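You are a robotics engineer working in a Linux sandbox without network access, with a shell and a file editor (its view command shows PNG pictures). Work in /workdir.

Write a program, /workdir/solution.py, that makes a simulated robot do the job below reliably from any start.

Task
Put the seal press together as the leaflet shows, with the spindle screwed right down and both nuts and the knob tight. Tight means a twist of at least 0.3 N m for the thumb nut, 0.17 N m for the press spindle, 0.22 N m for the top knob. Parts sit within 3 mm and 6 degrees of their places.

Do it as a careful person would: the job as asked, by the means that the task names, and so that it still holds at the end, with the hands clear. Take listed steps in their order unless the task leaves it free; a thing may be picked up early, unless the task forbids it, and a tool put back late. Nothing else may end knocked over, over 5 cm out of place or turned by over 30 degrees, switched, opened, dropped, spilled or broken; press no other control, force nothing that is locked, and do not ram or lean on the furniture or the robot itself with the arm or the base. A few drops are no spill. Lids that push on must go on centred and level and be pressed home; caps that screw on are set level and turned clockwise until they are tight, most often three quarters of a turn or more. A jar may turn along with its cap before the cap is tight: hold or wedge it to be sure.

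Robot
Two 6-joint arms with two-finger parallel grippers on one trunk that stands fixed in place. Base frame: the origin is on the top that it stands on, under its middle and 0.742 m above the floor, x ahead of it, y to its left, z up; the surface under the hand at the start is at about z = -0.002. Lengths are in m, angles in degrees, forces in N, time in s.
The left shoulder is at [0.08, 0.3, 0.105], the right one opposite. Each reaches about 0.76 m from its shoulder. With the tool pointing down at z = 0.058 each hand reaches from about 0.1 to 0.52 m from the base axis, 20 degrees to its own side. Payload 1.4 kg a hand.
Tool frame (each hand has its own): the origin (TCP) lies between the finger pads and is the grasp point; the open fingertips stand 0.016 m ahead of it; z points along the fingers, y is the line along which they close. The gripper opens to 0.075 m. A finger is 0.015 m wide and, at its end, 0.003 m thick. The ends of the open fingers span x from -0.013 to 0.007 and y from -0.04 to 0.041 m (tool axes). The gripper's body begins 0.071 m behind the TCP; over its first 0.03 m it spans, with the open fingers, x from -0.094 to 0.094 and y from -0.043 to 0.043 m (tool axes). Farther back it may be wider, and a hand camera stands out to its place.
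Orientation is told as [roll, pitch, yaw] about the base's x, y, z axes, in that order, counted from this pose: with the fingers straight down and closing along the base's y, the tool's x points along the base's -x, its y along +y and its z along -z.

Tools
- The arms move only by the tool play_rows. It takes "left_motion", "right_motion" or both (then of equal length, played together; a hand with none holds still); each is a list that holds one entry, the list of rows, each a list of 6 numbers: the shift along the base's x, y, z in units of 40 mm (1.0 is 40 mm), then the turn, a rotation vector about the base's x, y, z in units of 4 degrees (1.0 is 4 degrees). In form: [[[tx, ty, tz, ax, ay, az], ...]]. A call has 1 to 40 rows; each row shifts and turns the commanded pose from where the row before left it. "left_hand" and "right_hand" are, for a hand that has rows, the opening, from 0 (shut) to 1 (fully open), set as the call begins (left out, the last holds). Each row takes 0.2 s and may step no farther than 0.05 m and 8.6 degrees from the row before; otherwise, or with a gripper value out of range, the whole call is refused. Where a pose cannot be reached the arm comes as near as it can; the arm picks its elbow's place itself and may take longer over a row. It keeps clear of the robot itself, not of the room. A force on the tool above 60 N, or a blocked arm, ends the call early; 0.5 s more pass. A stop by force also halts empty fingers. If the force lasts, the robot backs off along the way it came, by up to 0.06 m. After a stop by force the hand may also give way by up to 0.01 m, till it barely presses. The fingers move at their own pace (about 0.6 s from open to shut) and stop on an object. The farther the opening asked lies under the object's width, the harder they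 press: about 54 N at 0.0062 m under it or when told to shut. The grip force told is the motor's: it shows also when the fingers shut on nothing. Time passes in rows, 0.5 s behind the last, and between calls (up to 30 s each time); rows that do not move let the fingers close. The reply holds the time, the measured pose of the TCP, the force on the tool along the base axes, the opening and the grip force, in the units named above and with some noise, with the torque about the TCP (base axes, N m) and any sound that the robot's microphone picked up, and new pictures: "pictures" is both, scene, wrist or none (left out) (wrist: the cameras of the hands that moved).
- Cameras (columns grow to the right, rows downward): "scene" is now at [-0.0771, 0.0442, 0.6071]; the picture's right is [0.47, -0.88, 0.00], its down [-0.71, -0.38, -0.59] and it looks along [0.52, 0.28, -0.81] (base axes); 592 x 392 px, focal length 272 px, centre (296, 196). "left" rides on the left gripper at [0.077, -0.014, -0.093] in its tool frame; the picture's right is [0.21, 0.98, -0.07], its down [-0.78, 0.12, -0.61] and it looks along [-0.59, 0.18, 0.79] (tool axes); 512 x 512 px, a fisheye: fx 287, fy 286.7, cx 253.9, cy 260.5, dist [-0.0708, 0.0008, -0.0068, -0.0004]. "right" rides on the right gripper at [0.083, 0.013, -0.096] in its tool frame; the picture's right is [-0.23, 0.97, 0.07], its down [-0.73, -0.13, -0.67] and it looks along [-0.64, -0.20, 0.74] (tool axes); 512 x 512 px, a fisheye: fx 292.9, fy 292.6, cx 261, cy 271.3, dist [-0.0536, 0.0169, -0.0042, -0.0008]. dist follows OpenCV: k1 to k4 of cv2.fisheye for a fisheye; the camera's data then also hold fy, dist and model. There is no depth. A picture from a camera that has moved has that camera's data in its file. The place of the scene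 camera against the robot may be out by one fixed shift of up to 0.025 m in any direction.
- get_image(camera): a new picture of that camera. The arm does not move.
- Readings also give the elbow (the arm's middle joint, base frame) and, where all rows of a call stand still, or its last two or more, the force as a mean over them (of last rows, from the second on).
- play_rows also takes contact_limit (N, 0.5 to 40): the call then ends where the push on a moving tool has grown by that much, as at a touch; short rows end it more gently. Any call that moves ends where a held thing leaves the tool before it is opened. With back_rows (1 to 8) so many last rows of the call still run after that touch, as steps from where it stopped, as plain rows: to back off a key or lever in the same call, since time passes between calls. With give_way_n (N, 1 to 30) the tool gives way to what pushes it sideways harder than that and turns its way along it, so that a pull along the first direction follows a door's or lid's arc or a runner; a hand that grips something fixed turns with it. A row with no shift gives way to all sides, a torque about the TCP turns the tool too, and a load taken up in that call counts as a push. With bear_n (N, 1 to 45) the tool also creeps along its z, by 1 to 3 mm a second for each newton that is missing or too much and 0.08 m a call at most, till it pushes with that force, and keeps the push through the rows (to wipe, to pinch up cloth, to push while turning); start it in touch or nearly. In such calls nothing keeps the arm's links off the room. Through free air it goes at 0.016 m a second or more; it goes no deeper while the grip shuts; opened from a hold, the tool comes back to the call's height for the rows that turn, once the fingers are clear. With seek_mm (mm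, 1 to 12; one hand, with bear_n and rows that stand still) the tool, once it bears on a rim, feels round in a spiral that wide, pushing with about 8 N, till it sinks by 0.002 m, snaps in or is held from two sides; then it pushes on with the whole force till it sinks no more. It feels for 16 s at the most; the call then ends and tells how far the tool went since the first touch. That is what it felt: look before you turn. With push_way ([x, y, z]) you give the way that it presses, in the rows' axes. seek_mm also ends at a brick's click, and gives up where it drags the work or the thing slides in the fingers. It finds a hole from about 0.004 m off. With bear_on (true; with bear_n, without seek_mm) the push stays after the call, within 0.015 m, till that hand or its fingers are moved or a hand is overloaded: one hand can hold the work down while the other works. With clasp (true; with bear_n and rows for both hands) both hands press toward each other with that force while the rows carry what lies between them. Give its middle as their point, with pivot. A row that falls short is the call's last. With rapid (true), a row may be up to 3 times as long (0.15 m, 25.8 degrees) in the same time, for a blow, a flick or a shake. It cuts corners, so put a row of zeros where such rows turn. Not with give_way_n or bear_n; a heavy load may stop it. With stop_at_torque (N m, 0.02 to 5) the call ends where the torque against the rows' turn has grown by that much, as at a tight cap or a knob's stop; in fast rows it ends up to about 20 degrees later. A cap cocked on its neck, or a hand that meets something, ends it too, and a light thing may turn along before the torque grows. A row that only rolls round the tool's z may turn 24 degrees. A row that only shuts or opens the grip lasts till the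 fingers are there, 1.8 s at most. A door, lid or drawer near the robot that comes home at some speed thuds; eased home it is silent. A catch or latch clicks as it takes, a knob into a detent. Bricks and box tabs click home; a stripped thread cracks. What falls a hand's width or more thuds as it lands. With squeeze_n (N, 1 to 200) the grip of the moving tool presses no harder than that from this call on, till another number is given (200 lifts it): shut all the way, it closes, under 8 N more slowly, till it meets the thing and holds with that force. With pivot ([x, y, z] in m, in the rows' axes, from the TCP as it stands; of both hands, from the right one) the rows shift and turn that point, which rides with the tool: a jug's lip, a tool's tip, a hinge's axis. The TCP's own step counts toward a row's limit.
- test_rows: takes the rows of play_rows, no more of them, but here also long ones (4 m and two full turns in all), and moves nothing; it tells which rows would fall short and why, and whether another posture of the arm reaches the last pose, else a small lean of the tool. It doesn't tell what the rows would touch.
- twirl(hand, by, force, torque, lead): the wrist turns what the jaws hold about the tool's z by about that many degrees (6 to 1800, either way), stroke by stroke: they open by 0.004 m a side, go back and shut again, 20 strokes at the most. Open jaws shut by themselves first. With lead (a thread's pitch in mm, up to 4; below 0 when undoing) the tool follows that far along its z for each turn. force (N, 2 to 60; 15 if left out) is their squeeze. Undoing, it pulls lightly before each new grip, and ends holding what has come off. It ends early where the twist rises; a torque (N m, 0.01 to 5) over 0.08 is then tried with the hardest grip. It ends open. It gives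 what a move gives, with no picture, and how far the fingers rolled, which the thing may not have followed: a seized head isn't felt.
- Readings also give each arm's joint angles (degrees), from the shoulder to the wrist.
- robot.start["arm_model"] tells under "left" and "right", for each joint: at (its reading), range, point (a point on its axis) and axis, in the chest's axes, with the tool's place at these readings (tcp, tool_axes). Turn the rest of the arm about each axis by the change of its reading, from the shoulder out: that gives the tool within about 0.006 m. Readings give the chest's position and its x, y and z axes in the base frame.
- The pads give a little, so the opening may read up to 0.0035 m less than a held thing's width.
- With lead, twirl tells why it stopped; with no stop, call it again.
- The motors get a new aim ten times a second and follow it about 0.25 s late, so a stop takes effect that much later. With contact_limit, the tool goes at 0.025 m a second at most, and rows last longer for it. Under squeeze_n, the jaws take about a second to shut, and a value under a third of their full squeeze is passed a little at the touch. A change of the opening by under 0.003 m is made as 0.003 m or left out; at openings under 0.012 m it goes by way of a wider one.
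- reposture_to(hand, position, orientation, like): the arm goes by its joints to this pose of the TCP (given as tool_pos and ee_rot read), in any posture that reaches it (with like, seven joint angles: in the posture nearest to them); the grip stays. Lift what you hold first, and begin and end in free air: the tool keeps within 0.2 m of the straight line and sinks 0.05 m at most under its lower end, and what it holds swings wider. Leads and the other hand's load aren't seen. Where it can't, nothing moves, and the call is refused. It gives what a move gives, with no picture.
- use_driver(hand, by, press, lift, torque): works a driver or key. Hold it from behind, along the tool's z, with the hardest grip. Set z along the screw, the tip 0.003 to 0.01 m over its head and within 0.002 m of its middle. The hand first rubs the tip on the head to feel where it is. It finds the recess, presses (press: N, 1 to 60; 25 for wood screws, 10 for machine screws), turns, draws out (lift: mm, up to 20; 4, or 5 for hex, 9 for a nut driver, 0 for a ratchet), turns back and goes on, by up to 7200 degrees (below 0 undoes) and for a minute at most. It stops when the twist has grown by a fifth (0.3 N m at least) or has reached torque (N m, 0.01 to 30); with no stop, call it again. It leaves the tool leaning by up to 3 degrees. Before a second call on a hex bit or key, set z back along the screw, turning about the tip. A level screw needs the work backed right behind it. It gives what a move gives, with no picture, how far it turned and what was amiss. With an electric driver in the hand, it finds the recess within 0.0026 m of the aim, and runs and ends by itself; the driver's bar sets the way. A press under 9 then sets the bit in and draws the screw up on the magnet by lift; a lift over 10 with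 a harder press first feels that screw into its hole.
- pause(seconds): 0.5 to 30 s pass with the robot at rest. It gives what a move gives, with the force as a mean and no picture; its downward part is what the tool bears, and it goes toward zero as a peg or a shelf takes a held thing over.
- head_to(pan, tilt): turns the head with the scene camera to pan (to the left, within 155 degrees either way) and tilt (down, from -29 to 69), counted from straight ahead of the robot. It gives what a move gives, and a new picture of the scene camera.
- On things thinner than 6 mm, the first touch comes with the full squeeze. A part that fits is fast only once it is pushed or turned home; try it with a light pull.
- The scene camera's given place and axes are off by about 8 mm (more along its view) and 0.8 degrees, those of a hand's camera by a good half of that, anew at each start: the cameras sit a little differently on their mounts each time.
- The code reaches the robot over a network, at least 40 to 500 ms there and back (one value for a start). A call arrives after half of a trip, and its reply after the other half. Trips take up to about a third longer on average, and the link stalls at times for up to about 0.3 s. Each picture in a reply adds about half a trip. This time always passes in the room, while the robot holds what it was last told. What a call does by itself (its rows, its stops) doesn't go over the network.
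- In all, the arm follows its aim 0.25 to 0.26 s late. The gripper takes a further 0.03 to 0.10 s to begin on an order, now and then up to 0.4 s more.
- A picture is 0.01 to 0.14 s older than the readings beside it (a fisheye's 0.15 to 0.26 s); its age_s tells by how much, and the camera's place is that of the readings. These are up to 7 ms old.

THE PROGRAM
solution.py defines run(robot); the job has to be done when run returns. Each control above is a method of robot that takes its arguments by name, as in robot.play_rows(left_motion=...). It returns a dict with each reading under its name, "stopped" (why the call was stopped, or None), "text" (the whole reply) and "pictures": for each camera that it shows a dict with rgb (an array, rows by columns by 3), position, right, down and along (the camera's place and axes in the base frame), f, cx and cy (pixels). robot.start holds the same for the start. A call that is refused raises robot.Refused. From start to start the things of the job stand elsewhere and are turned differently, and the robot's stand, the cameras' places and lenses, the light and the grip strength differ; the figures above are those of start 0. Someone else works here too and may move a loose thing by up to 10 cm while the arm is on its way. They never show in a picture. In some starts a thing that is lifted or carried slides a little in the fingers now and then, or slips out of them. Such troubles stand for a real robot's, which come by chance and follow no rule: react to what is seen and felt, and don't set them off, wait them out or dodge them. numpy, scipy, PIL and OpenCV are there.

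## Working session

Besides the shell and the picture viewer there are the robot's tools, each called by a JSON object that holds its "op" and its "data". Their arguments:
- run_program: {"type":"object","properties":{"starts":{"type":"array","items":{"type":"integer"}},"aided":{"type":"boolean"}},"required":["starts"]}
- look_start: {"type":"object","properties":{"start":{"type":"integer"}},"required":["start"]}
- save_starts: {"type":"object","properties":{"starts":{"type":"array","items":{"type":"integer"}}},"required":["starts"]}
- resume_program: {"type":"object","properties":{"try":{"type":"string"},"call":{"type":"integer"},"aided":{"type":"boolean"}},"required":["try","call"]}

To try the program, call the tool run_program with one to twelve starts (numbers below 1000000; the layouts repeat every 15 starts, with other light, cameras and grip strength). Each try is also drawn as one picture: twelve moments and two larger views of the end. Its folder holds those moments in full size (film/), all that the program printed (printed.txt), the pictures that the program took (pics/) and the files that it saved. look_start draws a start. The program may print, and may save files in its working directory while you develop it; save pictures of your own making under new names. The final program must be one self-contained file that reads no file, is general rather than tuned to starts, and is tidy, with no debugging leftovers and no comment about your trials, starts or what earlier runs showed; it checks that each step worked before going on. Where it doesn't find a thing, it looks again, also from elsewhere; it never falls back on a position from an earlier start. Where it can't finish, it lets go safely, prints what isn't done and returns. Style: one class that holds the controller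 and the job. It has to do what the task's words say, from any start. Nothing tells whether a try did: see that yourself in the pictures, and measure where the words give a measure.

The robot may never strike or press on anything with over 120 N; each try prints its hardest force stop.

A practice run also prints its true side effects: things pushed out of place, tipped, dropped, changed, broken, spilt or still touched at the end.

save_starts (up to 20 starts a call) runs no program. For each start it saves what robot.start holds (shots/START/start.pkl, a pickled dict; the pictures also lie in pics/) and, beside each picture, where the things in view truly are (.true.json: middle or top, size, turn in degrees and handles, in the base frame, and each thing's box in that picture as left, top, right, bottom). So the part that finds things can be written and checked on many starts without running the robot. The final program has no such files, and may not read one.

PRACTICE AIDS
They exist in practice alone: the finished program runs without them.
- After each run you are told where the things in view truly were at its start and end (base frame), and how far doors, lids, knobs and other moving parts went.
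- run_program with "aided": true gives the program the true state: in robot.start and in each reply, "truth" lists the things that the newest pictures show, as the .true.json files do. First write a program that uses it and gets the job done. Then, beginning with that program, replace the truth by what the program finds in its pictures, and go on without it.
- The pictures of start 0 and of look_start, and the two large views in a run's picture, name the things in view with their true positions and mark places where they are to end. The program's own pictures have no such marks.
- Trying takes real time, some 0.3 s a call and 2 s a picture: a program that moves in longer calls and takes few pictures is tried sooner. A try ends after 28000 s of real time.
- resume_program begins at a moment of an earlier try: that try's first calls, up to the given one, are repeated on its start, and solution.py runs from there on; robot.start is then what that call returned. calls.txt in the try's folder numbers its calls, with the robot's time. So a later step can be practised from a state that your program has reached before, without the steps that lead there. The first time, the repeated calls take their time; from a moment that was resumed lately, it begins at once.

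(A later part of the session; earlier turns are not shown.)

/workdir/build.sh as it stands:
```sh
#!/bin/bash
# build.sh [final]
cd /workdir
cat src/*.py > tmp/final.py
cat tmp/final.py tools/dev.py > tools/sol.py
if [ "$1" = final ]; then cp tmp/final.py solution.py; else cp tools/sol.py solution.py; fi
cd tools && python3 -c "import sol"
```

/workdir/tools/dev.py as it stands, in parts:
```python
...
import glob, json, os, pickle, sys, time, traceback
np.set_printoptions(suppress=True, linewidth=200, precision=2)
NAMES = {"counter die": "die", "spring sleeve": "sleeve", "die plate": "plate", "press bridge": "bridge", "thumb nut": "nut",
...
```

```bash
        return min(self.arms, key=lambda arm: max(norm((point - arm.foot)[:2]), 0.64 * (arm is not self.worker)))

    def train(self, arm):
        """Learns an arm's errors from views of the base."""
        for roll, tilt in () if arm.trained else ((0, 0), (-75, 0), (-50, 30), (25, 30), (75, 0)):
            picture = self.view(arm, self.middle(self.base), 0.16, roll * DEG, tilt * DEG)
            self.sight_fingers(picture)
            self.sight_all(picture)
        arm.trained = True

    def lookouts(self, hint):
        """Pictures from more and more places, beginning round a point."""
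        spots = [carry(shift(*arm.foot[:2]) @ turn(Z, bearing * DEG), X * radius)
                 for arm, radius, bearing in product(self.arms, (0.2, 0.52), (-45, 0, 45))]
        for count, point in enumerate([hint, *sorted(spots, key=lambda spot: norm(spot - hint))]):
            if count % 4 == 1:
                yield self.overview((0, 20, -20)[count // 4])
            with suppress(RuntimeError):
                yield self.view(self.arm_for(point), point, 0.16, (0, 50, -50)[count % 3] * DEG)

    def survey(self):
        """Finds the base, the leaflet and the loose things, and gets to know the arm that is nearer to the base."""
        for pan in (0, 25, -25, 0):
            picture = self.overview(pan)
            self.discover(picture, [self.base])
            if self.base.found:
                break
            self.base.rest = None
        else:
            raise RuntimeError("the base of the press is not to be seen")
        self.place_leaflet(picture)
        self.discover(picture, self.kit[1:])
        self.worker = min(self.arms, key=lambda arm: norm(arm.foot - self.middle(self.base)))
        self.train(self.worker)
        self.place_leaflet(picture)
        pictures = self.lookouts(self.tool(self.worker, self.worker.parking)[:3, 3] * [1, 1, 0])
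        while len(self.things) < len(self.kit) and (picture := next(pictures, None)):
            self.review(picture)

    def place_leaflet(self, picture):
        """Finds the leaflet, and takes the room behind it as walled off."""
        base = self.place(self.base)
        facing = turn(Z, np.pi * (base[:2, 1] @ (base - self.camera(picture))[:2, 3] < 0))
        front, width = find_leaflet(picture, inverse(self.camera(picture)) @ base @ facing)
        corners = [(x, y, z) for x in (-500, 500) for y, z in ((0, 0), (0, 15), (360, 632), (460, 0))]
        wall = box("wall", 4000, 2000, -100, 1500, 0, 1000 + (front[1, 3] + 0.45 * width) / MM, 500)
        self.backdrop = moved([solid("paper", corners, 40)], facing @ front, width) + moved([wall], facing)

    def locate(self, thing):
        """Finds a loose part, and makes sure of it from close by."""
        pictures = self.lookouts(self.middle(self.base if thing.rest is None else thing) * [1, 1, 0])
        for attempt in range(20):
            if thing.found or attempt == 0 and thing.rest is not None:
                point, thing.found = self.middle(thing), False
                arm = self.arm_for(point)
                self.train(arm)
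                self.review(self.view(arm, point, 0.09, (0, 50, -50)[attempt % 3] * DEG))
                if thing.found and norm(self.middle(thing) - point) < 0.05:
                    return
            if not thing.found and (picture := next(pictures, None)):
                thing.rest = thing.rest if attempt < 1 else None
                self.review(picture)
        raise RuntimeError(f"the {thing.kind} is not to be found")
'''
open(p,'w').write(s)

p='src/10_geometry.py';s=open(p).read()
rep('from itertools import product','from contextlib import suppress\nfrom itertools import product')
open(p,'w').write(s)

p='src/70_job.py';s=open(p).read()
s=s[s.index('\n    # ------------------------------------------------------------ choosing a grasp'):]
a=s.index('    # ------------------------------------------------------------ taking a part');b=s.index('    def check_grip')
s=s[:a]+'''    # ------------------------------------------------------------ taking a part

    def seize(self, arm, thing, grasp):
        part, lift = PARTS[thing.kind], self.lifts(thing.kind, self.place(thing), grasp)
        self.travel(arm, self.posture(arm, shift(*lift) @ self.place(thing) @ grasp), FULL_OPENING)
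        for share in (0.9, 0.6, 0.6):
            self.settle(arm, shift(*share * lift) @ self.place(thing) @ grasp, -unit(lift))
            self.expect(thing, self.place(thing), (2, 2, 1, 0.3, 0.3, 1))
            if not self.sight(thing, self.look(arm)):
                raise RuntimeError(f"the {thing.kind} is not where it was")
            if share < 0.9 and norm(np.cross(unit(lift), (self.tool(arm) - self.place(thing) @ grasp)[:3, 3])) < 0.003:
                break
        self.grip(arm, part.width * self.mm + 0.014)
        self.slide(arm, self.place(thing) @ grasp, 0.15)
        place = self.place(thing)
        if (self.tool(arm) - place @ grasp)[2, 3] > 0.004:
            raise RuntimeError(f"the fingers met something at the {thing.kind}")
        self.grip(arm, 0, part.squeeze)
        hold, planned = inverse(self.tool(arm)) @ place, inverse(grasp)
        pivot = Z * part.grip * self.mm
        rotation = (turn(Y, gap(grasp, inverse(hold))[4] * -1) @ planned)[:3, :3]
        arm.held = thing
        self.expect(thing, self.tool(arm) @ pose(rotation, carry(hold, pivot) * [1, 0, 1] - rotation @ pivot), np.zeros(6))
        self.check_grip(arm)

    def take(self, arm, thing, grasp):
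        self.seize(arm, thing, grasp)
        self.slide(arm, shift(*self.lifts(thing.kind, self.place(thing), grasp)) @ self.tool(arm))
        arm.aim = arm.joints
        self.sight_load(arm, self.look(arm))

    def holds(self, arm):
        return abs(arm.width + 0.0012 - PARTS[arm.held.kind].width * self.mm) < 0.004

'''+s[b:]
rep('''        if abs(arm.width + 0.0012 - PARTS[arm.held.kind].width * self.mm) > 0.004:
''','''        if not self.holds(arm):
''')
rep('''    # ------------------------------------------------------------ fitting a part
''','''    # ------------------------------------------------------------ getting a part to where it can be taken

    def free_places(self, arm, thing, face):
        """Places near the base where an arm might lay a part down on that face, the handiest first."""
        spins, *spots = np.array(list(product(np.arange(0, 360, 30) * DEG, *[np.arange(-0.3, 0.31, 0.025)] * 2))).T
        places = self.resting(thing.kind, face, self.middle(self.base) + np.c_[(*spots, 0 * spins)], spins)
        working, own = (norm(places[:, :2, 3] - side.foot[:2]) for side in (self.worker, arm))
        good = (np.hypot(*spots) < 0.32) & (np.abs(working - 0.33) < 0.14) & (own < 0.52) & (places[:, 0, 3] > 0.08)
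        points = carry(places[good], np.vstack([part.points[::12] for part in SHAPES[thing.kind]]) * self.size)
        room = room_between(points, 0, self.obstacles(arm, thing)[:-1])
        cost = np.abs(working - 0.33)[good] + 0.3 * norm(places[good, :3, 3] - self.middle(thing)) - 10 * room
        return places[good][np.argsort(np.where(room > 0.012, cost, np.inf))[:min(np.count_nonzero(room > 0.012), 200)]]

    def places_for(self, arm, thing, places, grasp):
        """Those of the places at which that grasp can let go from above."""
        places = places[(places @ grasp)[:, 2, 2] < -np.cos(47 * DEG)]
        cost = self.rate_grasps(arm, thing, places, grasp) + np.arange(len(places)) / 50 if len(places) else np.zeros(0)
        return places[np.argsort(cost)[:np.isfinite(cost).sum()]]

    def put_down(self, arm, place):
        spot = inverse(self.place(self.base)) @ place
        self.travel(arm, np.clip(self.posture(arm, self.hand_for(arm, shift(z=0.025) @ spot)), *LIMITS))
        self.check_grip(arm)
        self.hover(arm, shift(z=0.008) @ spot, 0.005, 0)
        self.sink(arm, spot[2, 3] - 0.008)
        self.let_go(arm, False)

    def staging(self, thing, x):
        """An arm, a grasp and a place on the table that bring a part nearer to being taken for fitting, if there are any."""
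        place = self.place(thing)
        grasps, tilts = self.grasps(thing.kind, place)
        upside_down = place[2, 2] < -0.7
        for arm in (self.worker, self.other(self.worker)):
            cost = self.rate_grasps(arm, thing, place, grasps) + np.abs(tilts) / (15 * DEG)
            places = self.free_places(arm, thing, 90 if upside_down or thing.kind == "spindle" else 0)
            for index in np.argsort(cost)[:min(np.isfinite(cost).sum(), 6)]:
                for goal in self.places_for(arm, thing, places, grasps[index])[:8]:
                    if upside_down or self.choose_grasp(thing, goal, x) is not None:
                        return arm, grasps[index], goal
        return None

    def rake(self, thing):
        """Draws a part toward the nearer arm, with the shut fingers hooked over its far edge."""
        arm, place = self.arm_for(self.middle(thing)), self.place(thing)
        ends = (0,) if thing.kind in ROUND else (-0.045, 0.045)
        ends, veers, beyond, tilts, rolls = np.array(list(product(
            ends, (-0.5, 0, 0.5), (0.025, 0.035, 0.05, 0.065), np.arange(0, 56, 11) * DEG, np.array([-90, 0, 90]) * DEG))).T
        hooks = carry(place, ends[:, None] * X)
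        frames = shift(*hooks[:, :2].T, self.mean[self.table_slot][0] + 0.007) @ turn(Z, heading(hooks - arm.foot) + veers)
        tools = frames @ shift(beyond) @ turn(Y, -tilts) @ turn(Z, rolls) @ DOWN @ shift(z=-0.014)
        pulls = -frames[:, :3, 0] * (0.03 + beyond[:, None])
        cost = self.rate(arm, tools, 0.045 * Z, 0) + self.rate(arm, tools, pulls, 0, thing) + 4 * tilts + np.abs(veers)
        cost -= 100 * room_between((hooks + 0.01 * Z + pulls)[:, None], 0.03, self.obstacles(arm, thing)[:-1])
        best = cost.argmin()
        if not np.isfinite(cost[best]):
            raise RuntimeError(f"the {thing.kind} is out of reach")
        self.travel(arm, self.posture(arm, shift(z=0.045) @ tools[best]), 0)
        self.slide(arm, tools[best], 0.2)
        self.slide(arm, shift(*pulls[best]) @ tools[best], 0.15)
        self.rise(arm, 0.045)

    def fetch(self, thing, x):
        """Takes a part into the working hand so that it can be fitted."""
        for _ in range(8):
            self.locate(thing)
            grasp = self.choose_grasp(thing, self.place(thing), x)
            if grasp is not None:
                return self.take(self.worker, thing, grasp)
            arm, grasp, goal = self.staging(thing, x) or (None,) * 3
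            if arm is None:
                self.rake(thing)
            else:
                self.train(arm)
                self.sight_all(self.view(arm, self.middle(thing), 0.09))
                self.take(arm, thing, grasp)
                self.put_down(arm, goal)
        raise RuntimeError(f"the {thing.kind} can't be taken")

    # ------------------------------------------------------------ fitting a part
''')
rep('''            self.stir(arm, 0.8 * MM, 1 * DEG)

''','''            self.stir(arm, 0.8 * MM, 1 * DEG)
        raise RuntimeError(f"the {arm.held.kind} does not go home")

''')
rep('''        self.let_go(arm, True, 0.03)
        self.sight_all(self.look(arm))
''','''        self.let_go(arm, True, 0.03)
''')
rep('''        self.slide(arm, self.tool(arm) @ shift(z=-0.03))

''','''        self.slide(arm, self.tool(arm) @ shift(z=-0.03))
        if not tight:
            raise RuntimeError(f"the {thing.kind} does not get tight")

''')
a=s.index('    def step(self, kind, x)')
s=s[:a]+'''    # ------------------------------------------------------------ the job

    def height_on_seat(self, thing, x):
        """How far above its seat the cameras show a part to sit, or None if it isn't on there."""
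        part, seats = PARTS[thing.kind], self.seats(thing.kind, x)
        if thing.rest is None or norm((self.spot(thing) - seats[0])[:2, 3]) > 0.02:
            return None
        spot, thing.fitted, thing.found = self.spot(thing), True, True
        seat = seats[norm(gap(spot, seats)[:, 3:]).argmin()]
        heights = sorted(np.arange(0, part.gates[0] - part.seat, 4) * self.mm, key=lambda height: abs(seat[2, 3] + height - spot[2, 3]))
        for roll in (0, 60, -60):
            picture = self.view(self.worker, self.middle(thing), 0.05, roll * DEG, 15 * DEG)
            self.sight(self.base, picture)
            for height in dict.fromkeys([*heights[:4], 0]):
                self.expect(thing, self.place(self.base) @ shift(z=height) @ seat, (1, 1, 2, 1, 1, 1.5))
                if self.sight(thing, picture):
                    return (self.spot(thing) - seat)[2, 3]
        thing.fitted = thing.found = False
        self.expect(thing, self.place(self.base) @ shift(seat[0, 3]), np.zeros(6))
        return None

    def recover(self):
        """Frees the hands after any trouble: lays down what they hold, and lifts them."""
        for arm in self.arms:
            thing, arm.aim = arm.held, arm.joints
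            if thing and arm.width > 0.008:
                with suppress(RuntimeError):
                    spot, grasp = self.spot(thing), inverse(self.place(thing)) @ self.tool(arm)
                    self.rise(arm, max(0.12 * self.size * (norm(spot[:2, 3]) < 0.08) - spot[2, 3], 0.02))
                    places = self.free_places(arm, thing, 90 if thing.kind == "spindle" else 0)
                    for place in self.places_for(arm, thing, places, grasp)[:1]:
                        self.put_down(arm, place)
            if arm.held:
                self.let_go(arm, False)
                thing.found = False
                self.expect(thing, shift(z=-self.spot(thing)[2, 3]) @ self.place(thing), np.zeros(6))
            elif self.clearance(arm, [arm.joints], self.obstacles(arm))[0] < 0.015:
                self.grip(arm, arm.width + 0.012)
                self.rise(arm, 0.04)

    def step(self, kind, x):
        """Fits one part, and begins anew after any trouble."""
        thing = min((thing for thing in self.kit if thing.kind == kind and not thing.fitted),
                    key=lambda thing: 1 if thing.rest is None else norm(self.middle(thing) - self.middle(self.base)))
        for attempt in range(8):
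            try:
                if self.height_on_seat(thing, x) is None:
                    self.fetch(thing, x)
                    self.fit(thing, x)
                    if PARTS[kind].pitch and self.height_on_seat(thing, x) is None:
                        raise RuntimeError(f"the {kind} has not stayed on its thread")
                if PARTS[kind].pitch:
                    self.screw_down(thing)
                    self.expect(thing, self.place(self.base) @ self.seats(kind, x)[0], (1, 1, 2, 0.3, 0.3, 0))
                height = self.height_on_seat(thing, x)
                if height is None or height > 0.003:
                    raise RuntimeError(f"the {kind} does not sit home")
                if kind == "spindle":
                    self.find_square(thing)
                return
            except RuntimeError as trouble:
                print(f"Trouble: {trouble}.")
                self.recover()
        raise RuntimeError(f"the {kind} could not be fitted")

    def work(self):
        try:
            if self.worker is None:
                self.survey()
            for step in STEPS[len(self.done):]:
                self.step(*step)
                self.done.append(step)
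            print("The seal press is put together.")
        except RuntimeError as trouble:
            print(f"Stopped: {trouble}. Not fitted:", ", ".join(kind for kind, _ in STEPS[len(self.done):]))
        for arm in self.arms:
            with suppress(RuntimeError):
                self.park(arm)


def run(robot):
    SealPress(robot).work()
'''
open(p,'w').write(s)
p='src/45_parts.py';s=open(p).read()
rep('part(8.5, 26, 126,','part(8.5, 26, 127,')
open(p,'w').write(s)

p='tools/dev.py';s=open(p).read()
a=s.index('    def survey(self)');b=s.index('def traced')
s=s[:a]+'''    def judge(self, kind, picture, *a):
        merit, place, fit = super().judge(kind, picture, *a)
        if fit is not None and hasattr(fit, "colour") and fit.score > 0.45:
            self.say("see cand", kind, f"face {np.arccos(place[2, 2].clip(-1, 1)) / DEG:.0f} m {merit:.2f} sc {fit.score:.2f} col {fit.colour:.2f} sh {fit.shown:.2f} len {fit.length.sum():.0f}", (place[:3, 3] / MM).round())
        return merit, place, fit

    def welcome(self, thing, place, picture, fit):
        super().welcome(thing, place, picture, fit)
        self.note(thing, picture, fit, thing.found)
        self.say("FOUND", thing.kind, thing.found, f"face {np.arccos(place[2, 2].clip(-1, 1)) / DEG:.0f} sc {fit.score:.2f} col {fit.colour:.2f} len {fit.length.sum():.0f} chi {self.surprise:.0f}", (self.middle(thing) / MM).round(), self.truth_of(thing))

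    def discover(self, picture, things):
        self.mark("look", "look")
        super().discover(picture, things)
        if not all(t.found for t in things):
            self.say("not found", [t.kind for t in things if not t.found])

    def recover(self):
        self.say("!!! TROUBLE", sys.exc_info()[1], "@", ">".join(f.name for f in traceback.extract_tb(sys.exc_info()[2]) if f.name != "outer"))
        super().recover()
        self.mark("recovered")


'''+s[b:]
a=s.index('            self.reply.setdefault("fits"');b=s.index('            self.say("see", thing.kind')
s=s[:a]+'            self.note(thing, picture, f, ok)\n'+s[b:]
rep('''    def status(self''','''    def note(self, thing, picture, f, ok):
        self.reply.setdefault("fits", []).append(dict(
            kind=thing.kind, ok=ok, frame=f.frame, prior=self.last_prior, score=f.score, pixels=f.pixels.astype(np.float32), support=(f.support / f.length).astype(np.float32),
            held=any(a.held is thing for a in self.arms), size=self.size, fitted=thing.fitted, camera=picture["arm"].hand if picture["arm"] else "scene", eye=self.camera(picture),
            free=cv2.imencode(".png", picture["free"])[1],
            around=[(o.kind, rescaled(inverse(self.place(thing)) @ self.place(o), 1 / self.size)) for o in self.things if o is not thing and o.found]))

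    def status(self''')
rep('''        super().call(name, **k)
        r = self.reply
''','''        if Dev.out and Dev.log:
            shelve(len(Dev.log), Dev.log[-1][2])
        super().call(name, **k)
        r = self.reply
''')
rep('''class Dev(SealPress):''','''def shelve(index, reply):
    os.makedirs("my", exist_ok=True)
    for camera, p in reply["pictures"].items():
        if "rgb" in p:
            p["file"] = os.path.abspath(f"my/{index}_{camera}.png")
            cv2.imwrite(p["file"], p.pop("rgb")[..., ::-1])


class Dev(SealPress):''')
rep('''    def mark(self, label):
''','''    def mark(self, label, prefix="mark"):
        if not Dev.out:
            return
''')
rep('''open(f"mark_{len(Dev.log):04d}_{label}.pkl", "wb"))
        self.say("=== MARK"''','''open(f"{prefix}_{len(Dev.log):04d}_{label}.pkl", "wb"))
        prefix == "mark" and self.say("=== MARK"''')
a=s.index('    for name, k, r in [("start", {}, robot.start)] + Dev.log:');b=s.index('    pickle.dump([("start"')
s=s[:a]+'''    for index, (name, k, r) in enumerate([("start", {}, robot.start)] + Dev.log):
        shelve(index, r)
'''+s[b:]
rep('''        for p in glob.glob("/workdir/runs/*/mark_*.pkl"):''','''        for p in glob.glob("/workdir/runs/*_start%s/mark_*.pkl" % os.getcwd().split("start")[-1]):''')
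open(p,'w').write(s)
p='tools/show.py';s=open(p).read()
rep("p['rgb']=cv2.imdecode(p['png'],1)","p['rgb']=cv2.imdecode(p['png'],1) if 'png' in p else cv2.imread(p['file'])[...,::-1].copy()")
open(p,'w').write(s)
p='tools/off.py';s=open(p).read()
s=s.replace("class Stub:\n","class Stub:\n    Refused=KeyError\n")
open(p,'w').write(s)
E
mkdir -p tmp/oldmarks; for d in runs/*; do for f in $d/mark_*; do [ -f $f ] && mv $f tmp/oldmarks/$(basename $d)_$(basename $f); done; done
cat > tools/opt.py <<'E'
def _inspect(j):
    j.survey()
    j.report()
    j.mark("surveyed")
    for t in sorted(j.kit[1:], key=lambda t: 0 if t.rest is None else heading(j.middle(t) - j.worker.foot)):
        if t.kind in PARTS:
            try:
                j.locate(t)
            except RuntimeError as e:
                j.say("!!!", e)


OPT.update(trace="locate view overview", experiment=_inspect)
E
./build.sh; cat > tools/mock.py <<'E'
# dry run without physics or fresh pictures: catches coding errors and shows planning results
from off import *
class Mock:
    class Refused(Exception):pass
    def __init__(s,start,scene=None):
        s.start=start;s.scene=scene;s.T={h:told_tool(s.start,h) for h in HANDS};s.w={h:.075 for h in HANDS};s.t=0;s.job=None
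    def head_to(s,**k):return dict(s.play_rows(),pictures={'scene':s.scene})
    def play_rows(s,**k):
        for h in HANDS:
            for r in k.get(h+'_motion',[[]])[0]:
                r=np.array(r);assert k.get('rapid') or norm(r[:3])<=1.25 and norm(r[3:])<=2.15
                s.T[h]=pose(turn(r[3:]*4*DEG)[:3,:3]@s.T[h][:3,:3],s.T[h][:3,3]+r[:3]*.04);s.t+=.2
            if h+'_hand' in k:
                s.w[h]=k[h+'_hand']*.075
                if s.w[h]==0 and 'squeeze_n' in k:
                    a=s.job.arms[HANDS.index(h)];t=min((t for t in s.job.things if t.kind in PARTS),key=lambda t:norm(s.job.middle(t)-s.job.tool(a)[:3,3]));s.w[h]=PARTS[t.kind].width*s.job.mm-.001
        s.t+=.7;r=dict(s.start,time=s.t)
        for h in HANDS:
            r[h+'_tool_pos']=s.T[h][:3,3].tolist();r[h+'_ee_rot']=Rotation.from_matrix((s.T[h]@DOWN)[:3,:3]).as_euler('xyz',degrees=True).tolist();r[h+'_grip_width']=s.w[h]
        return r
class Blind(Dev):
    def sight(s,*a,**k):return True
    def sight_fingers(s,p):pass
    def review(s,p):
        for t in s.things:t.found=True
    def is_fast(s,a):return True
    def screw_down(s,t):pass
    def find_square(s,t):pass
    def rake(s,t):
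        super().rake(t);a=s.arm_for(s.middle(t));s.expect(t,shift(*unit((a.foot-s.middle(t))[:2])*.04)@s.place(t),np.ones(6))
if __name__=='__main__':
    run=[r for r in RUNS if r.endswith('start'+sys.argv[1])][0];j,L,T=job_of(run)
    m=Mock(L[0][2],L[6][2]['pictures']['scene']);j=m.job=Blind(m);j.work()
E
cd tools; sed -i 's/trace="locate view overview"/trace="locate overview rake put_down take fit"/' opt.py; time python3 mock.py 12 | grep -v "see \| > " | cut -c1-150
```

```text
[3 5s] < overview pic
[3 5s] FOUND base True face 0 sc 0.91 col 0.73 len 504 chi 0 [345. -215. -4.]
[3 5s] FOUND bridge True face 0 sc 0.97 col 0.81 len 294 chi 1 [153. -99. 7.] err [-11.9 -2.5 1.5] true [0.165 -0.096 0.007] yaw -152.0 tilt 0
[3 5s] FOUND fly arm True face 0 sc 0.97 col 0.25 len 127 chi 0 [729. -327. 8.] err [-8.6 -7.2 3.] true [0.738 -0.32 0.01] yaw -104.0 tilt 0
[3 5s] FOUND plate True face 0 sc 0.85 col 0.81 len 219 chi 0 [441. -119. 17.] err [-7.2 -4.1 1.1] true [0.448 -0.115 0.013] yaw -54.0 tilt 0
[3 5s] FOUND block True face 0 sc 0.97 col 0.70 len 101 chi 0 [528. -358. 15.] err [-7.5 -9.2 0.9] true [0.535 -0.349 0.014] yaw -69.0 tilt 0
[3 5s] FOUND die True face 0 sc 0.98 col 0.58 len 52 chi 0 [513. -517. 13.] err [-8.1 -13.1 1.1] true [0.521 -0.504 0.005] yaw 30.0 tilt 0
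[3 5s] FOUND sleeve True face 0 sc 0.98 col 0.84 len 74 chi 0 [162. 86. 22.] err [-11.6 1.5 1.2] true [0.174 0.084 0.013] yaw -28.0 tilt 0
[3 5s] FOUND sleeve True face 0 sc 0.93 col 0.66 len 60 chi 0 [629. -505. 22.] err [455.4 -588.7 1.2] true [0.174 0.084 0.013] yaw -28.0 tilt 0
[3 5s] FOUND knob True face 0 sc 0.99 col 0.82 len 43 chi 0 [245. 3. 15.] err [-10.8 -0.9 1.1] true [0.256 0.004 0.01] yaw 149.0 tilt 0
[3 5s] FOUND nut True face 0 sc 0.89 col 0.84 len 36 chi 0 [55. 49. 8.] err [-14.5 1.4 1.2] true [0.07 0.048 0.004] yaw -2.0 tilt 0
[3 5s] FOUND nut True face 0 sc 0.99 col 0.38 len 44 chi 0 [245. -373. 8.] err [-13. -8.8 1.2] true [0.258 -0.364 0.004] yaw 70.0 tilt 0
[3 5s] FOUND spindle True face 90 sc 0.81 col 0.52 len 59 chi 0 [496. -413. 13.] err [-19.1 -9.9 2.] true [0.508 -0.401 0.011] yaw -78.0 tilt 90
[13 23s] k 1.0003 table [-2.84] base [346.61 -215.75 -3.54] 128.96
[13 23s] right off [-0. -0.03 -0.03 -0.13 0. 0. ] shift [2.23 -0. 5.37] give [0.07 0.2 0.7 1.5] play [0. 0. 0. 0. 0. 0.] mount [0. 0. 0. 0. 0. 0.]
[15 29s] < locate None w 75.0 F [-0.3 0.0 0.1] M [0.0 0.02 0.05] tcp [516.1 -519.9 103.2] [0.521 -0.504 0.005] yaw 30.0 tilt 0
[25 42s] < take None w 39.0 F [-0.3 0.0 0.1] M [0.0 0.02 0.05] tcp [503.4 -511.8 61.3] part [-330.8 63.3 40.1] tilt [-0.2 -0.1] yaw -129.0 [0.521 -0.5
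[47 69s] < fit None w 51.0 F [-0.3 0.0 0.1] M [0.0 0.02 0.05] tcp [338.5 -214.6 65.3] [0.521 -0.504 0.005] yaw 30.0 tilt 0
[49 71s] k 1.0003 table [-2.84] base [346.61 -215.75 -3.54] 128.96
[49 71s] right off [-0. -0.03 -0.03 -0.13 0. 0. ] shift [2.23 -0. 5.37] give [0.07 0.2 0.7 1.5] play [0. 0. 0. 0. 0. 0.] mount [0. 0. 0. 0. 0. 0.]
[51 76s] < locate None w 75.0 F [-0.3 0.0 0.1] M [0.0 0.02 0.05] tcp [164.8 83.1 109.3] [0.174 0.084 0.013] yaw -28.0 tilt 0
[61 88s] < take None w 24.0 F [-0.3 0.0 0.1] M [0.0 0.02 0.05] tcp [162. 83.3 70.1] part [348.5 -44.6 40.7] tilt [0.2 -0.2] yaw -129.2 [0.174 0.084 0.
[93 125s] < fit None w 36.0 F [-0.3 0.0 0.1] M [0.0 0.02 0.05] tcp [380.4 -263.7 75.4] [0.174 0.084 0.013] yaw -28.0 tilt 0
[95 129s] k 1.0003 table [-2.84] base [346.61 -215.75 -3.54] 128.96
[95 129s] right off [-0. -0.03 -0.03 -0.13 0. 0. ] shift [2.23 -0. 5.37] give [0.07 0.2 0.7 1.5] play [0. 0. 0. 0. 0. 0.] mount [0. 0. 0. 0. 0. 0.]
[97 134s] < locate None w 75.0 F [-0.3 0.0 0.1] M [0.0 0.02 0.05] tcp [580.1 -485.9 109.3] [0.174 0.084 0.013] yaw -28.0 tilt 0
[107 146s] < take None w 24.0 F [-0.3 0.0 0.1] M [0.0 0.02 0.05] tcp [605.3 -500. 62.9] part [-387.3 -25.3 33.3] tilt [-0.8 -0.4] yaw -131.8 [0.174 0.
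[139 182s] < fit None w 36.0 F [-0.3 0.0 0.1] M [0.0 0.02 0.05] tcp [298.7 -172.3 78.4] [0.174 0.084 0.013] yaw -28.0 tilt 0
[141 185s] k 1.0003 table [-2.84] base [346.61 -215.75 -3.54] 128.96
[141 185s] right off [-0. -0.03 -0.03 -0.13 0. 0. ] shift [2.23 -0. 5.37] give [0.07 0.2 0.7 1.5] play [0. 0. 0. 0. 0. 0.] mount [0. 0. 0. 0. 0. 0.]
[143 187s] < locate None w 75.0 F [-0.3 0.0 0.1] M [0.0 0.02 0.05] tcp [441.3 -120.4 106.5] [0.448 -0.115 0.013] yaw -54.0 tilt 0
[153 201s] < take None w 41.0 F [-0.3 0.0 0.1] M [0.0 0.02 0.05] tcp [437.7 -120.2 64.8] part [16.9 -130.7 40.3] tilt [0.2 -0.3] yaw -2.7 [0.448 -0.11
[178 227s] < fit None w 53.0 F [-0.3 0.0 0.1] M [0.0 0.02 0.05] tcp [341.9 -216.4 95.2] [0.448 -0.115 0.013] yaw -54.0 tilt 0
[180 230s] k 1.0003 table [-2.84] base [346.61 -215.75 -3.54] 128.96
[180 230s] right off [-0. -0.03 -0.03 -0.13 0. 0. ] shift [2.23 -0. 5.37] give [0.07 0.2 0.7 1.5] play [0. 0. 0. 0. 0. 0.] mount [0. 0. 0. 0. 0. 0.]
[182 234s] < locate None w 75.0 F [-0.3 0.0 0.1] M [0.0 0.02 0.05] tcp [149.3 -97.1 95.2] [0.165 -0.096 0.007] yaw -152.0 tilt 0
[192 247s] < take None w 35.0 F [-0.3 0.0 0.1] M [0.0 0.02 0.05] tcp [151.4 -100.2 53.6] part [212.4 78.9 39.1] tilt [-0. -0.] yaw -100.6 [0.165 -0.09
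[210 268s] < fit None w 47.0 F [-0.3 0.0 0.1] M [0.0 0.02 0.05] tcp [341.8 -216.3 127.3] [0.165 -0.096 0.007] yaw -152.0 tilt 0
[212 272s] k 1.0003 table [-2.84] base [346.61 -215.75 -3.54] 128.96
[212 272s] right off [-0. -0.03 -0.03 -0.13 0. 0. ] shift [2.23 -0. 5.37] give [0.07 0.2 0.7 1.5] play [0. 0. 0. 0. 0. 0.] mount [0. 0. 0. 0. 0. 0.]
[214 275s] < locate None w 75.0 F [-0.3 0.0 0.1] M [0.0 0.02 0.05] tcp [245. -371.1 98.2] [0.258 -0.364 0.004] yaw 70.0 tilt 0
[224 287s] < take None w 26.2 F [-0.3 0.0 0.1] M [0.0 0.02 0.05] tcp [243.2 -372. 54.3] part [-56.6 178.5 38.9] tilt [-0.2 -0.1] yaw -128.8 [0.258 -0.
[239 310s] < fit None w 38.2 F [-0.3 0.0 0.1] M [0.0 0.02 0.05] tcp [380.8 -264.6 152.4] [0.258 -0.364 0.004] yaw 70.0 tilt 0
[243 317s] k 1.0003 table [-2.84] base [346.61 -215.75 -3.54] 128.96
[243 317s] right off [-0. -0.03 -0.03 -0.13 0. 0. ] shift [2.23 -0. 5.37] give [0.07 0.2 0.7 1.5] play [0. 0. 0. 0. 0. 0.] mount [0. 0. 0. 0. 0. 0.]
[245 322s] < locate None w 75.0 F [-0.3 0.0 0.1] M [0.0 0.02 0.05] tcp [52.4 93.1 96.6] [0.07 0.048 0.004] yaw -2.0 tilt 0
[255 338s] < take None w 26.2 F [-0.3 0.0 0.1] M [0.0 0.02 0.05] tcp [60.7 47.2 55.4] part [384.5 57.8 39.5] tilt [0.2 0.] yaw -128.1 [0.07 0.048 0.00
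[267 360s] < fit None w 38.2 F [-0.3 0.0 0.1] M [0.0 0.02 0.05] tcp [303.1 -170.9 150.5] [0.258 -0.364 0.004] yaw 70.0 tilt 0
[271 368s] k 1.0003 table [-2.84] base [346.61 -215.75 -3.54] 128.96
[271 368s] right off [-0. -0.03 -0.03 -0.13 0. 0. ] shift [2.23 -0. 5.37] give [0.07 0.2 0.7 1.5] play [0. 0. 0. 0. 0. 0.] mount [0. 0. 0. 0. 0. 0.]
[273 371s] < locate None w 75.0 F [-0.3 0.0 0.1] M [0.0 0.02 0.05] tcp [501.1 -415.3 101.6] [0.508 -0.401 0.011] yaw -78.0 tilt 90
[277 384s] < rake None w 0.0 F [-0.3 0.0 0.1] M [0.0 0.02 0.05] tcp [431.3 -384.3 69.6] [0.508 -0.401 0.011] yaw -78.0 tilt 90
[279 389s] < locate None w 75.0 F [-0.3 0.0 0.1] M [0.0 0.02 0.05] tcp [461.4 -401.4 100.4] [0.508 -0.401 0.011] yaw -78.0 tilt 90
[283 398s] < rake None w 0.0 F [-0.3 0.0 0.1] M [0.0 0.02 0.05] tcp [383.7 -401.9 69.8] [0.508 -0.401 0.011] yaw -78.0 tilt 90
[285 401s] < locate None w 75.0 F [-0.3 0.0 0.1] M [0.0 0.02 0.05] tcp [418. -393.4 100.5] [0.508 -0.401 0.011] yaw -78.0 tilt 90
[289 410s] < rake None w 0.0 F [-0.3 0.0 0.1] M [0.0 0.02 0.05] tcp [346.5 -396. 70.8] [0.508 -0.401 0.011] yaw -78.0 tilt 90
[291 413s] < locate None w 75.0 F [-0.3 0.0 0.1] M [0.0 0.02 0.05] tcp [380.4 -379.3 100.3] [0.508 -0.401 0.011] yaw -78.0 tilt 90
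[303 427s] < take None w 30.0 F [-0.3 0.0 0.1] M [0.0 0.02 0.05] tcp [385.6 -384.8 59.3] part [-122.1 102.4 55.5] tilt [-45.2 -35.3] yaw 16.2 [0.508 -
[316 443s] < put_down None w 42.0 F [-0.3 0.0 0.1] M [0.0 0.02 0.05] tcp [367.2 -442.7 56.1]
[318 447s] < locate None w 75.0 F [-0.3 0.0 0.1] M [0.0 0.02 0.05] tcp [369.6 -440.2 95.2] [0.508 -0.401 0.011] yaw -78.0 tilt 90
[328 461s] < take None w 30.0 F [-0.3 0.0 0.1] M [0.0 0.02 0.05] tcp [366. -457.1 48.4] part [-164.4 109.2 44.7] tilt [-45.3 35.1] yaw 91.8 [0.508 -0.
[352 492s] < fit None w 42.0 F [-0.3 0.0 0.1] M [0.0 0.02 0.05] tcp [336. -215.6 150.2] [0.508 -0.401 0.011] yaw -78.0 tilt 90
[356 498s] k 1.0003 table [-2.84] base [346.61 -215.75 -3.54] 128.96
[356 498s] right off [-0. -0.03 -0.03 -0.13 0. 0. ] shift [2.23 -0. 5.37] give [0.07 0.2 0.7 1.5] play [0. 0. 0. 0. 0. 0.] mount [0. 0. 0. 0. 0. 0.]
[358 502s] < locate None w 75.0 F [-0.3 0.0 0.1] M [0.0 0.02 0.05] tcp [632.3 -321. 98.5] [0.738 -0.32 0.01] yaw -104.0 tilt 0
[362 514s] < rake None w 0.0 F [-0.3 0.0 0.1] M [0.0 0.02 0.05] tcp [680.5 -366.2 68.8] [0.738 -0.32 0.01] yaw -104.0 tilt 0
[364 519s] < locate None w 75.0 F [-0.3 0.0 0.1] M [0.0 0.02 0.05] tcp [689.1 -323.4 93.3] [0.738 -0.32 0.01] yaw -104.0 tilt 0
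[368 530s] < rake None w 0.0 F [-0.3 0.0 0.1] M [0.0 0.02 0.05] tcp [636.3 -363.3 56.1] [0.738 -0.32 0.01] yaw -104.0 tilt 0
[370 535s] < locate None w 75.0 F [-0.3 0.0 0.1] M [0.0 0.02 0.05] tcp [602.4 -320.8 96.4] [0.738 -0.32 0.01] yaw -104.0 tilt 0
[374 543s] < rake None w 0.0 F [-0.3 0.0 0.1] M [0.0 0.02 0.05] tcp [623.4 -277.6 68.7] [0.738 -0.32 0.01] yaw -104.0 tilt 0
[376 545s] < locate None w 75.0 F [-0.3 0.0 0.1] M [0.0 0.02 0.05] tcp [558.9 -322.9 98.2] [0.738 -0.32 0.01] yaw -104.0 tilt 0
[380 556s] < rake None w 0.0 F [-0.3 0.0 0.1] M [0.0 0.02 0.05] tcp [580.9 -260.3 64.2] [0.738 -0.32 0.01] yaw -104.0 tilt 0
[382 559s] < locate None w 75.0 F [-0.3 0.0 0.1] M [0.0 0.02 0.05] tcp [568.7 -319.9 94.1] [0.738 -0.32 0.01] yaw -104.0 tilt 0
[386 569s] < rake None w 0.0 F [-0.3 0.0 0.1] M [0.0 0.02 0.05] tcp [542.2 -259.8 66.] [0.738 -0.32 0.01] yaw -104.0 tilt 0
[388 572s] < locate None w 75.0 F [-0.3 0.0 0.1] M [0.0 0.02 0.05] tcp [477.7 -316.1 96.9] [0.738 -0.32 0.01] yaw -104.0 tilt 0
[392 581s] < rake None w 0.0 F [-0.3 0.0 0.1] M [0.0 0.02 0.05] tcp [504. -259.5 67.5] [0.738 -0.32 0.01] yaw -104.0 tilt 0
[394 584s] < locate None w 75.0 F [-0.3 0.0 0.1] M [0.0 0.02 0.05] tcp [492.9 -316.6 95.1] [0.738 -0.32 0.01] yaw -104.0 tilt 0
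[404 598s] < take None w 25.0 F [-0.3 0.0 0.1] M [0.0 0.02 0.05] tcp [487.3 -311.7 56.3] part [-163.5 -48.3 42.9] tilt [-0.2 -0.] yaw -53.8 [0.738 -0.
[429 626s] < fit None w 37.0 F [-0.3 0.0 0.1] M [0.0 0.02 0.05] tcp [341.9 -214.4 162.9] [0.738 -0.32 0.01] yaw -104.0 tilt 0
[431 631s] k 1.0003 table [-2.84] base [346.61 -215.75 -3.54] 128.96
[431 631s] right off [-0. -0.03 -0.03 -0.13 0. 0. ] shift [2.23 -0. 5.37] give [0.07 0.2 0.7 1.5] play [0. 0. 0. 0. 0. 0.] mount [0. 0. 0. 0. 0. 0.]
[433 635s] < locate None w 75.0 F [-0.3 0.0 0.1] M [0.0 0.02 0.05] tcp [244.7 4.5 102.7] [0.256 0.004 0.01] yaw 149.0 tilt 0
[443 647s] < take None w 28.0 F [-0.3 0.0 0.1] M [0.0 0.02 0.05] tcp [241.8 -2.2 62.] part [232.4 -54. 39.6] tilt [0. -0.2] yaw -128.5 [0.256 0.004 0.
[458 669s] < fit None w 40.0 F [-0.3 0.0 0.1] M [0.0 0.02 0.05] tcp [362.3 -211.1 188.5] [0.256 0.004 0.01] yaw 149.0 tilt 0
The seal press is put together.
real	0m18.528s
user	0m27.187s
sys	0m0.436s
```

```bash
cd /workdir; sed -i 's/trace="locate overview rake put_down take fit"/trace="locate view overview"/' tools/opt.py; python3 - <<'E'
p='tools/dev.py';s=open(p).read()
s=s.replace("np.set_printoptions(","cv2.setNumThreads(1)\nnp.set_printoptions(",1)
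open(p,'w').write(s)
E
./build.sh; env | grep -i thread; python3 -c "import threadpoolctl" 
```

```text
Traceback (most recent call last):
  File "<string>", line 1, in <module>
    import threadpoolctl
ModuleNotFoundError: No module named 'threadpoolctl'
```

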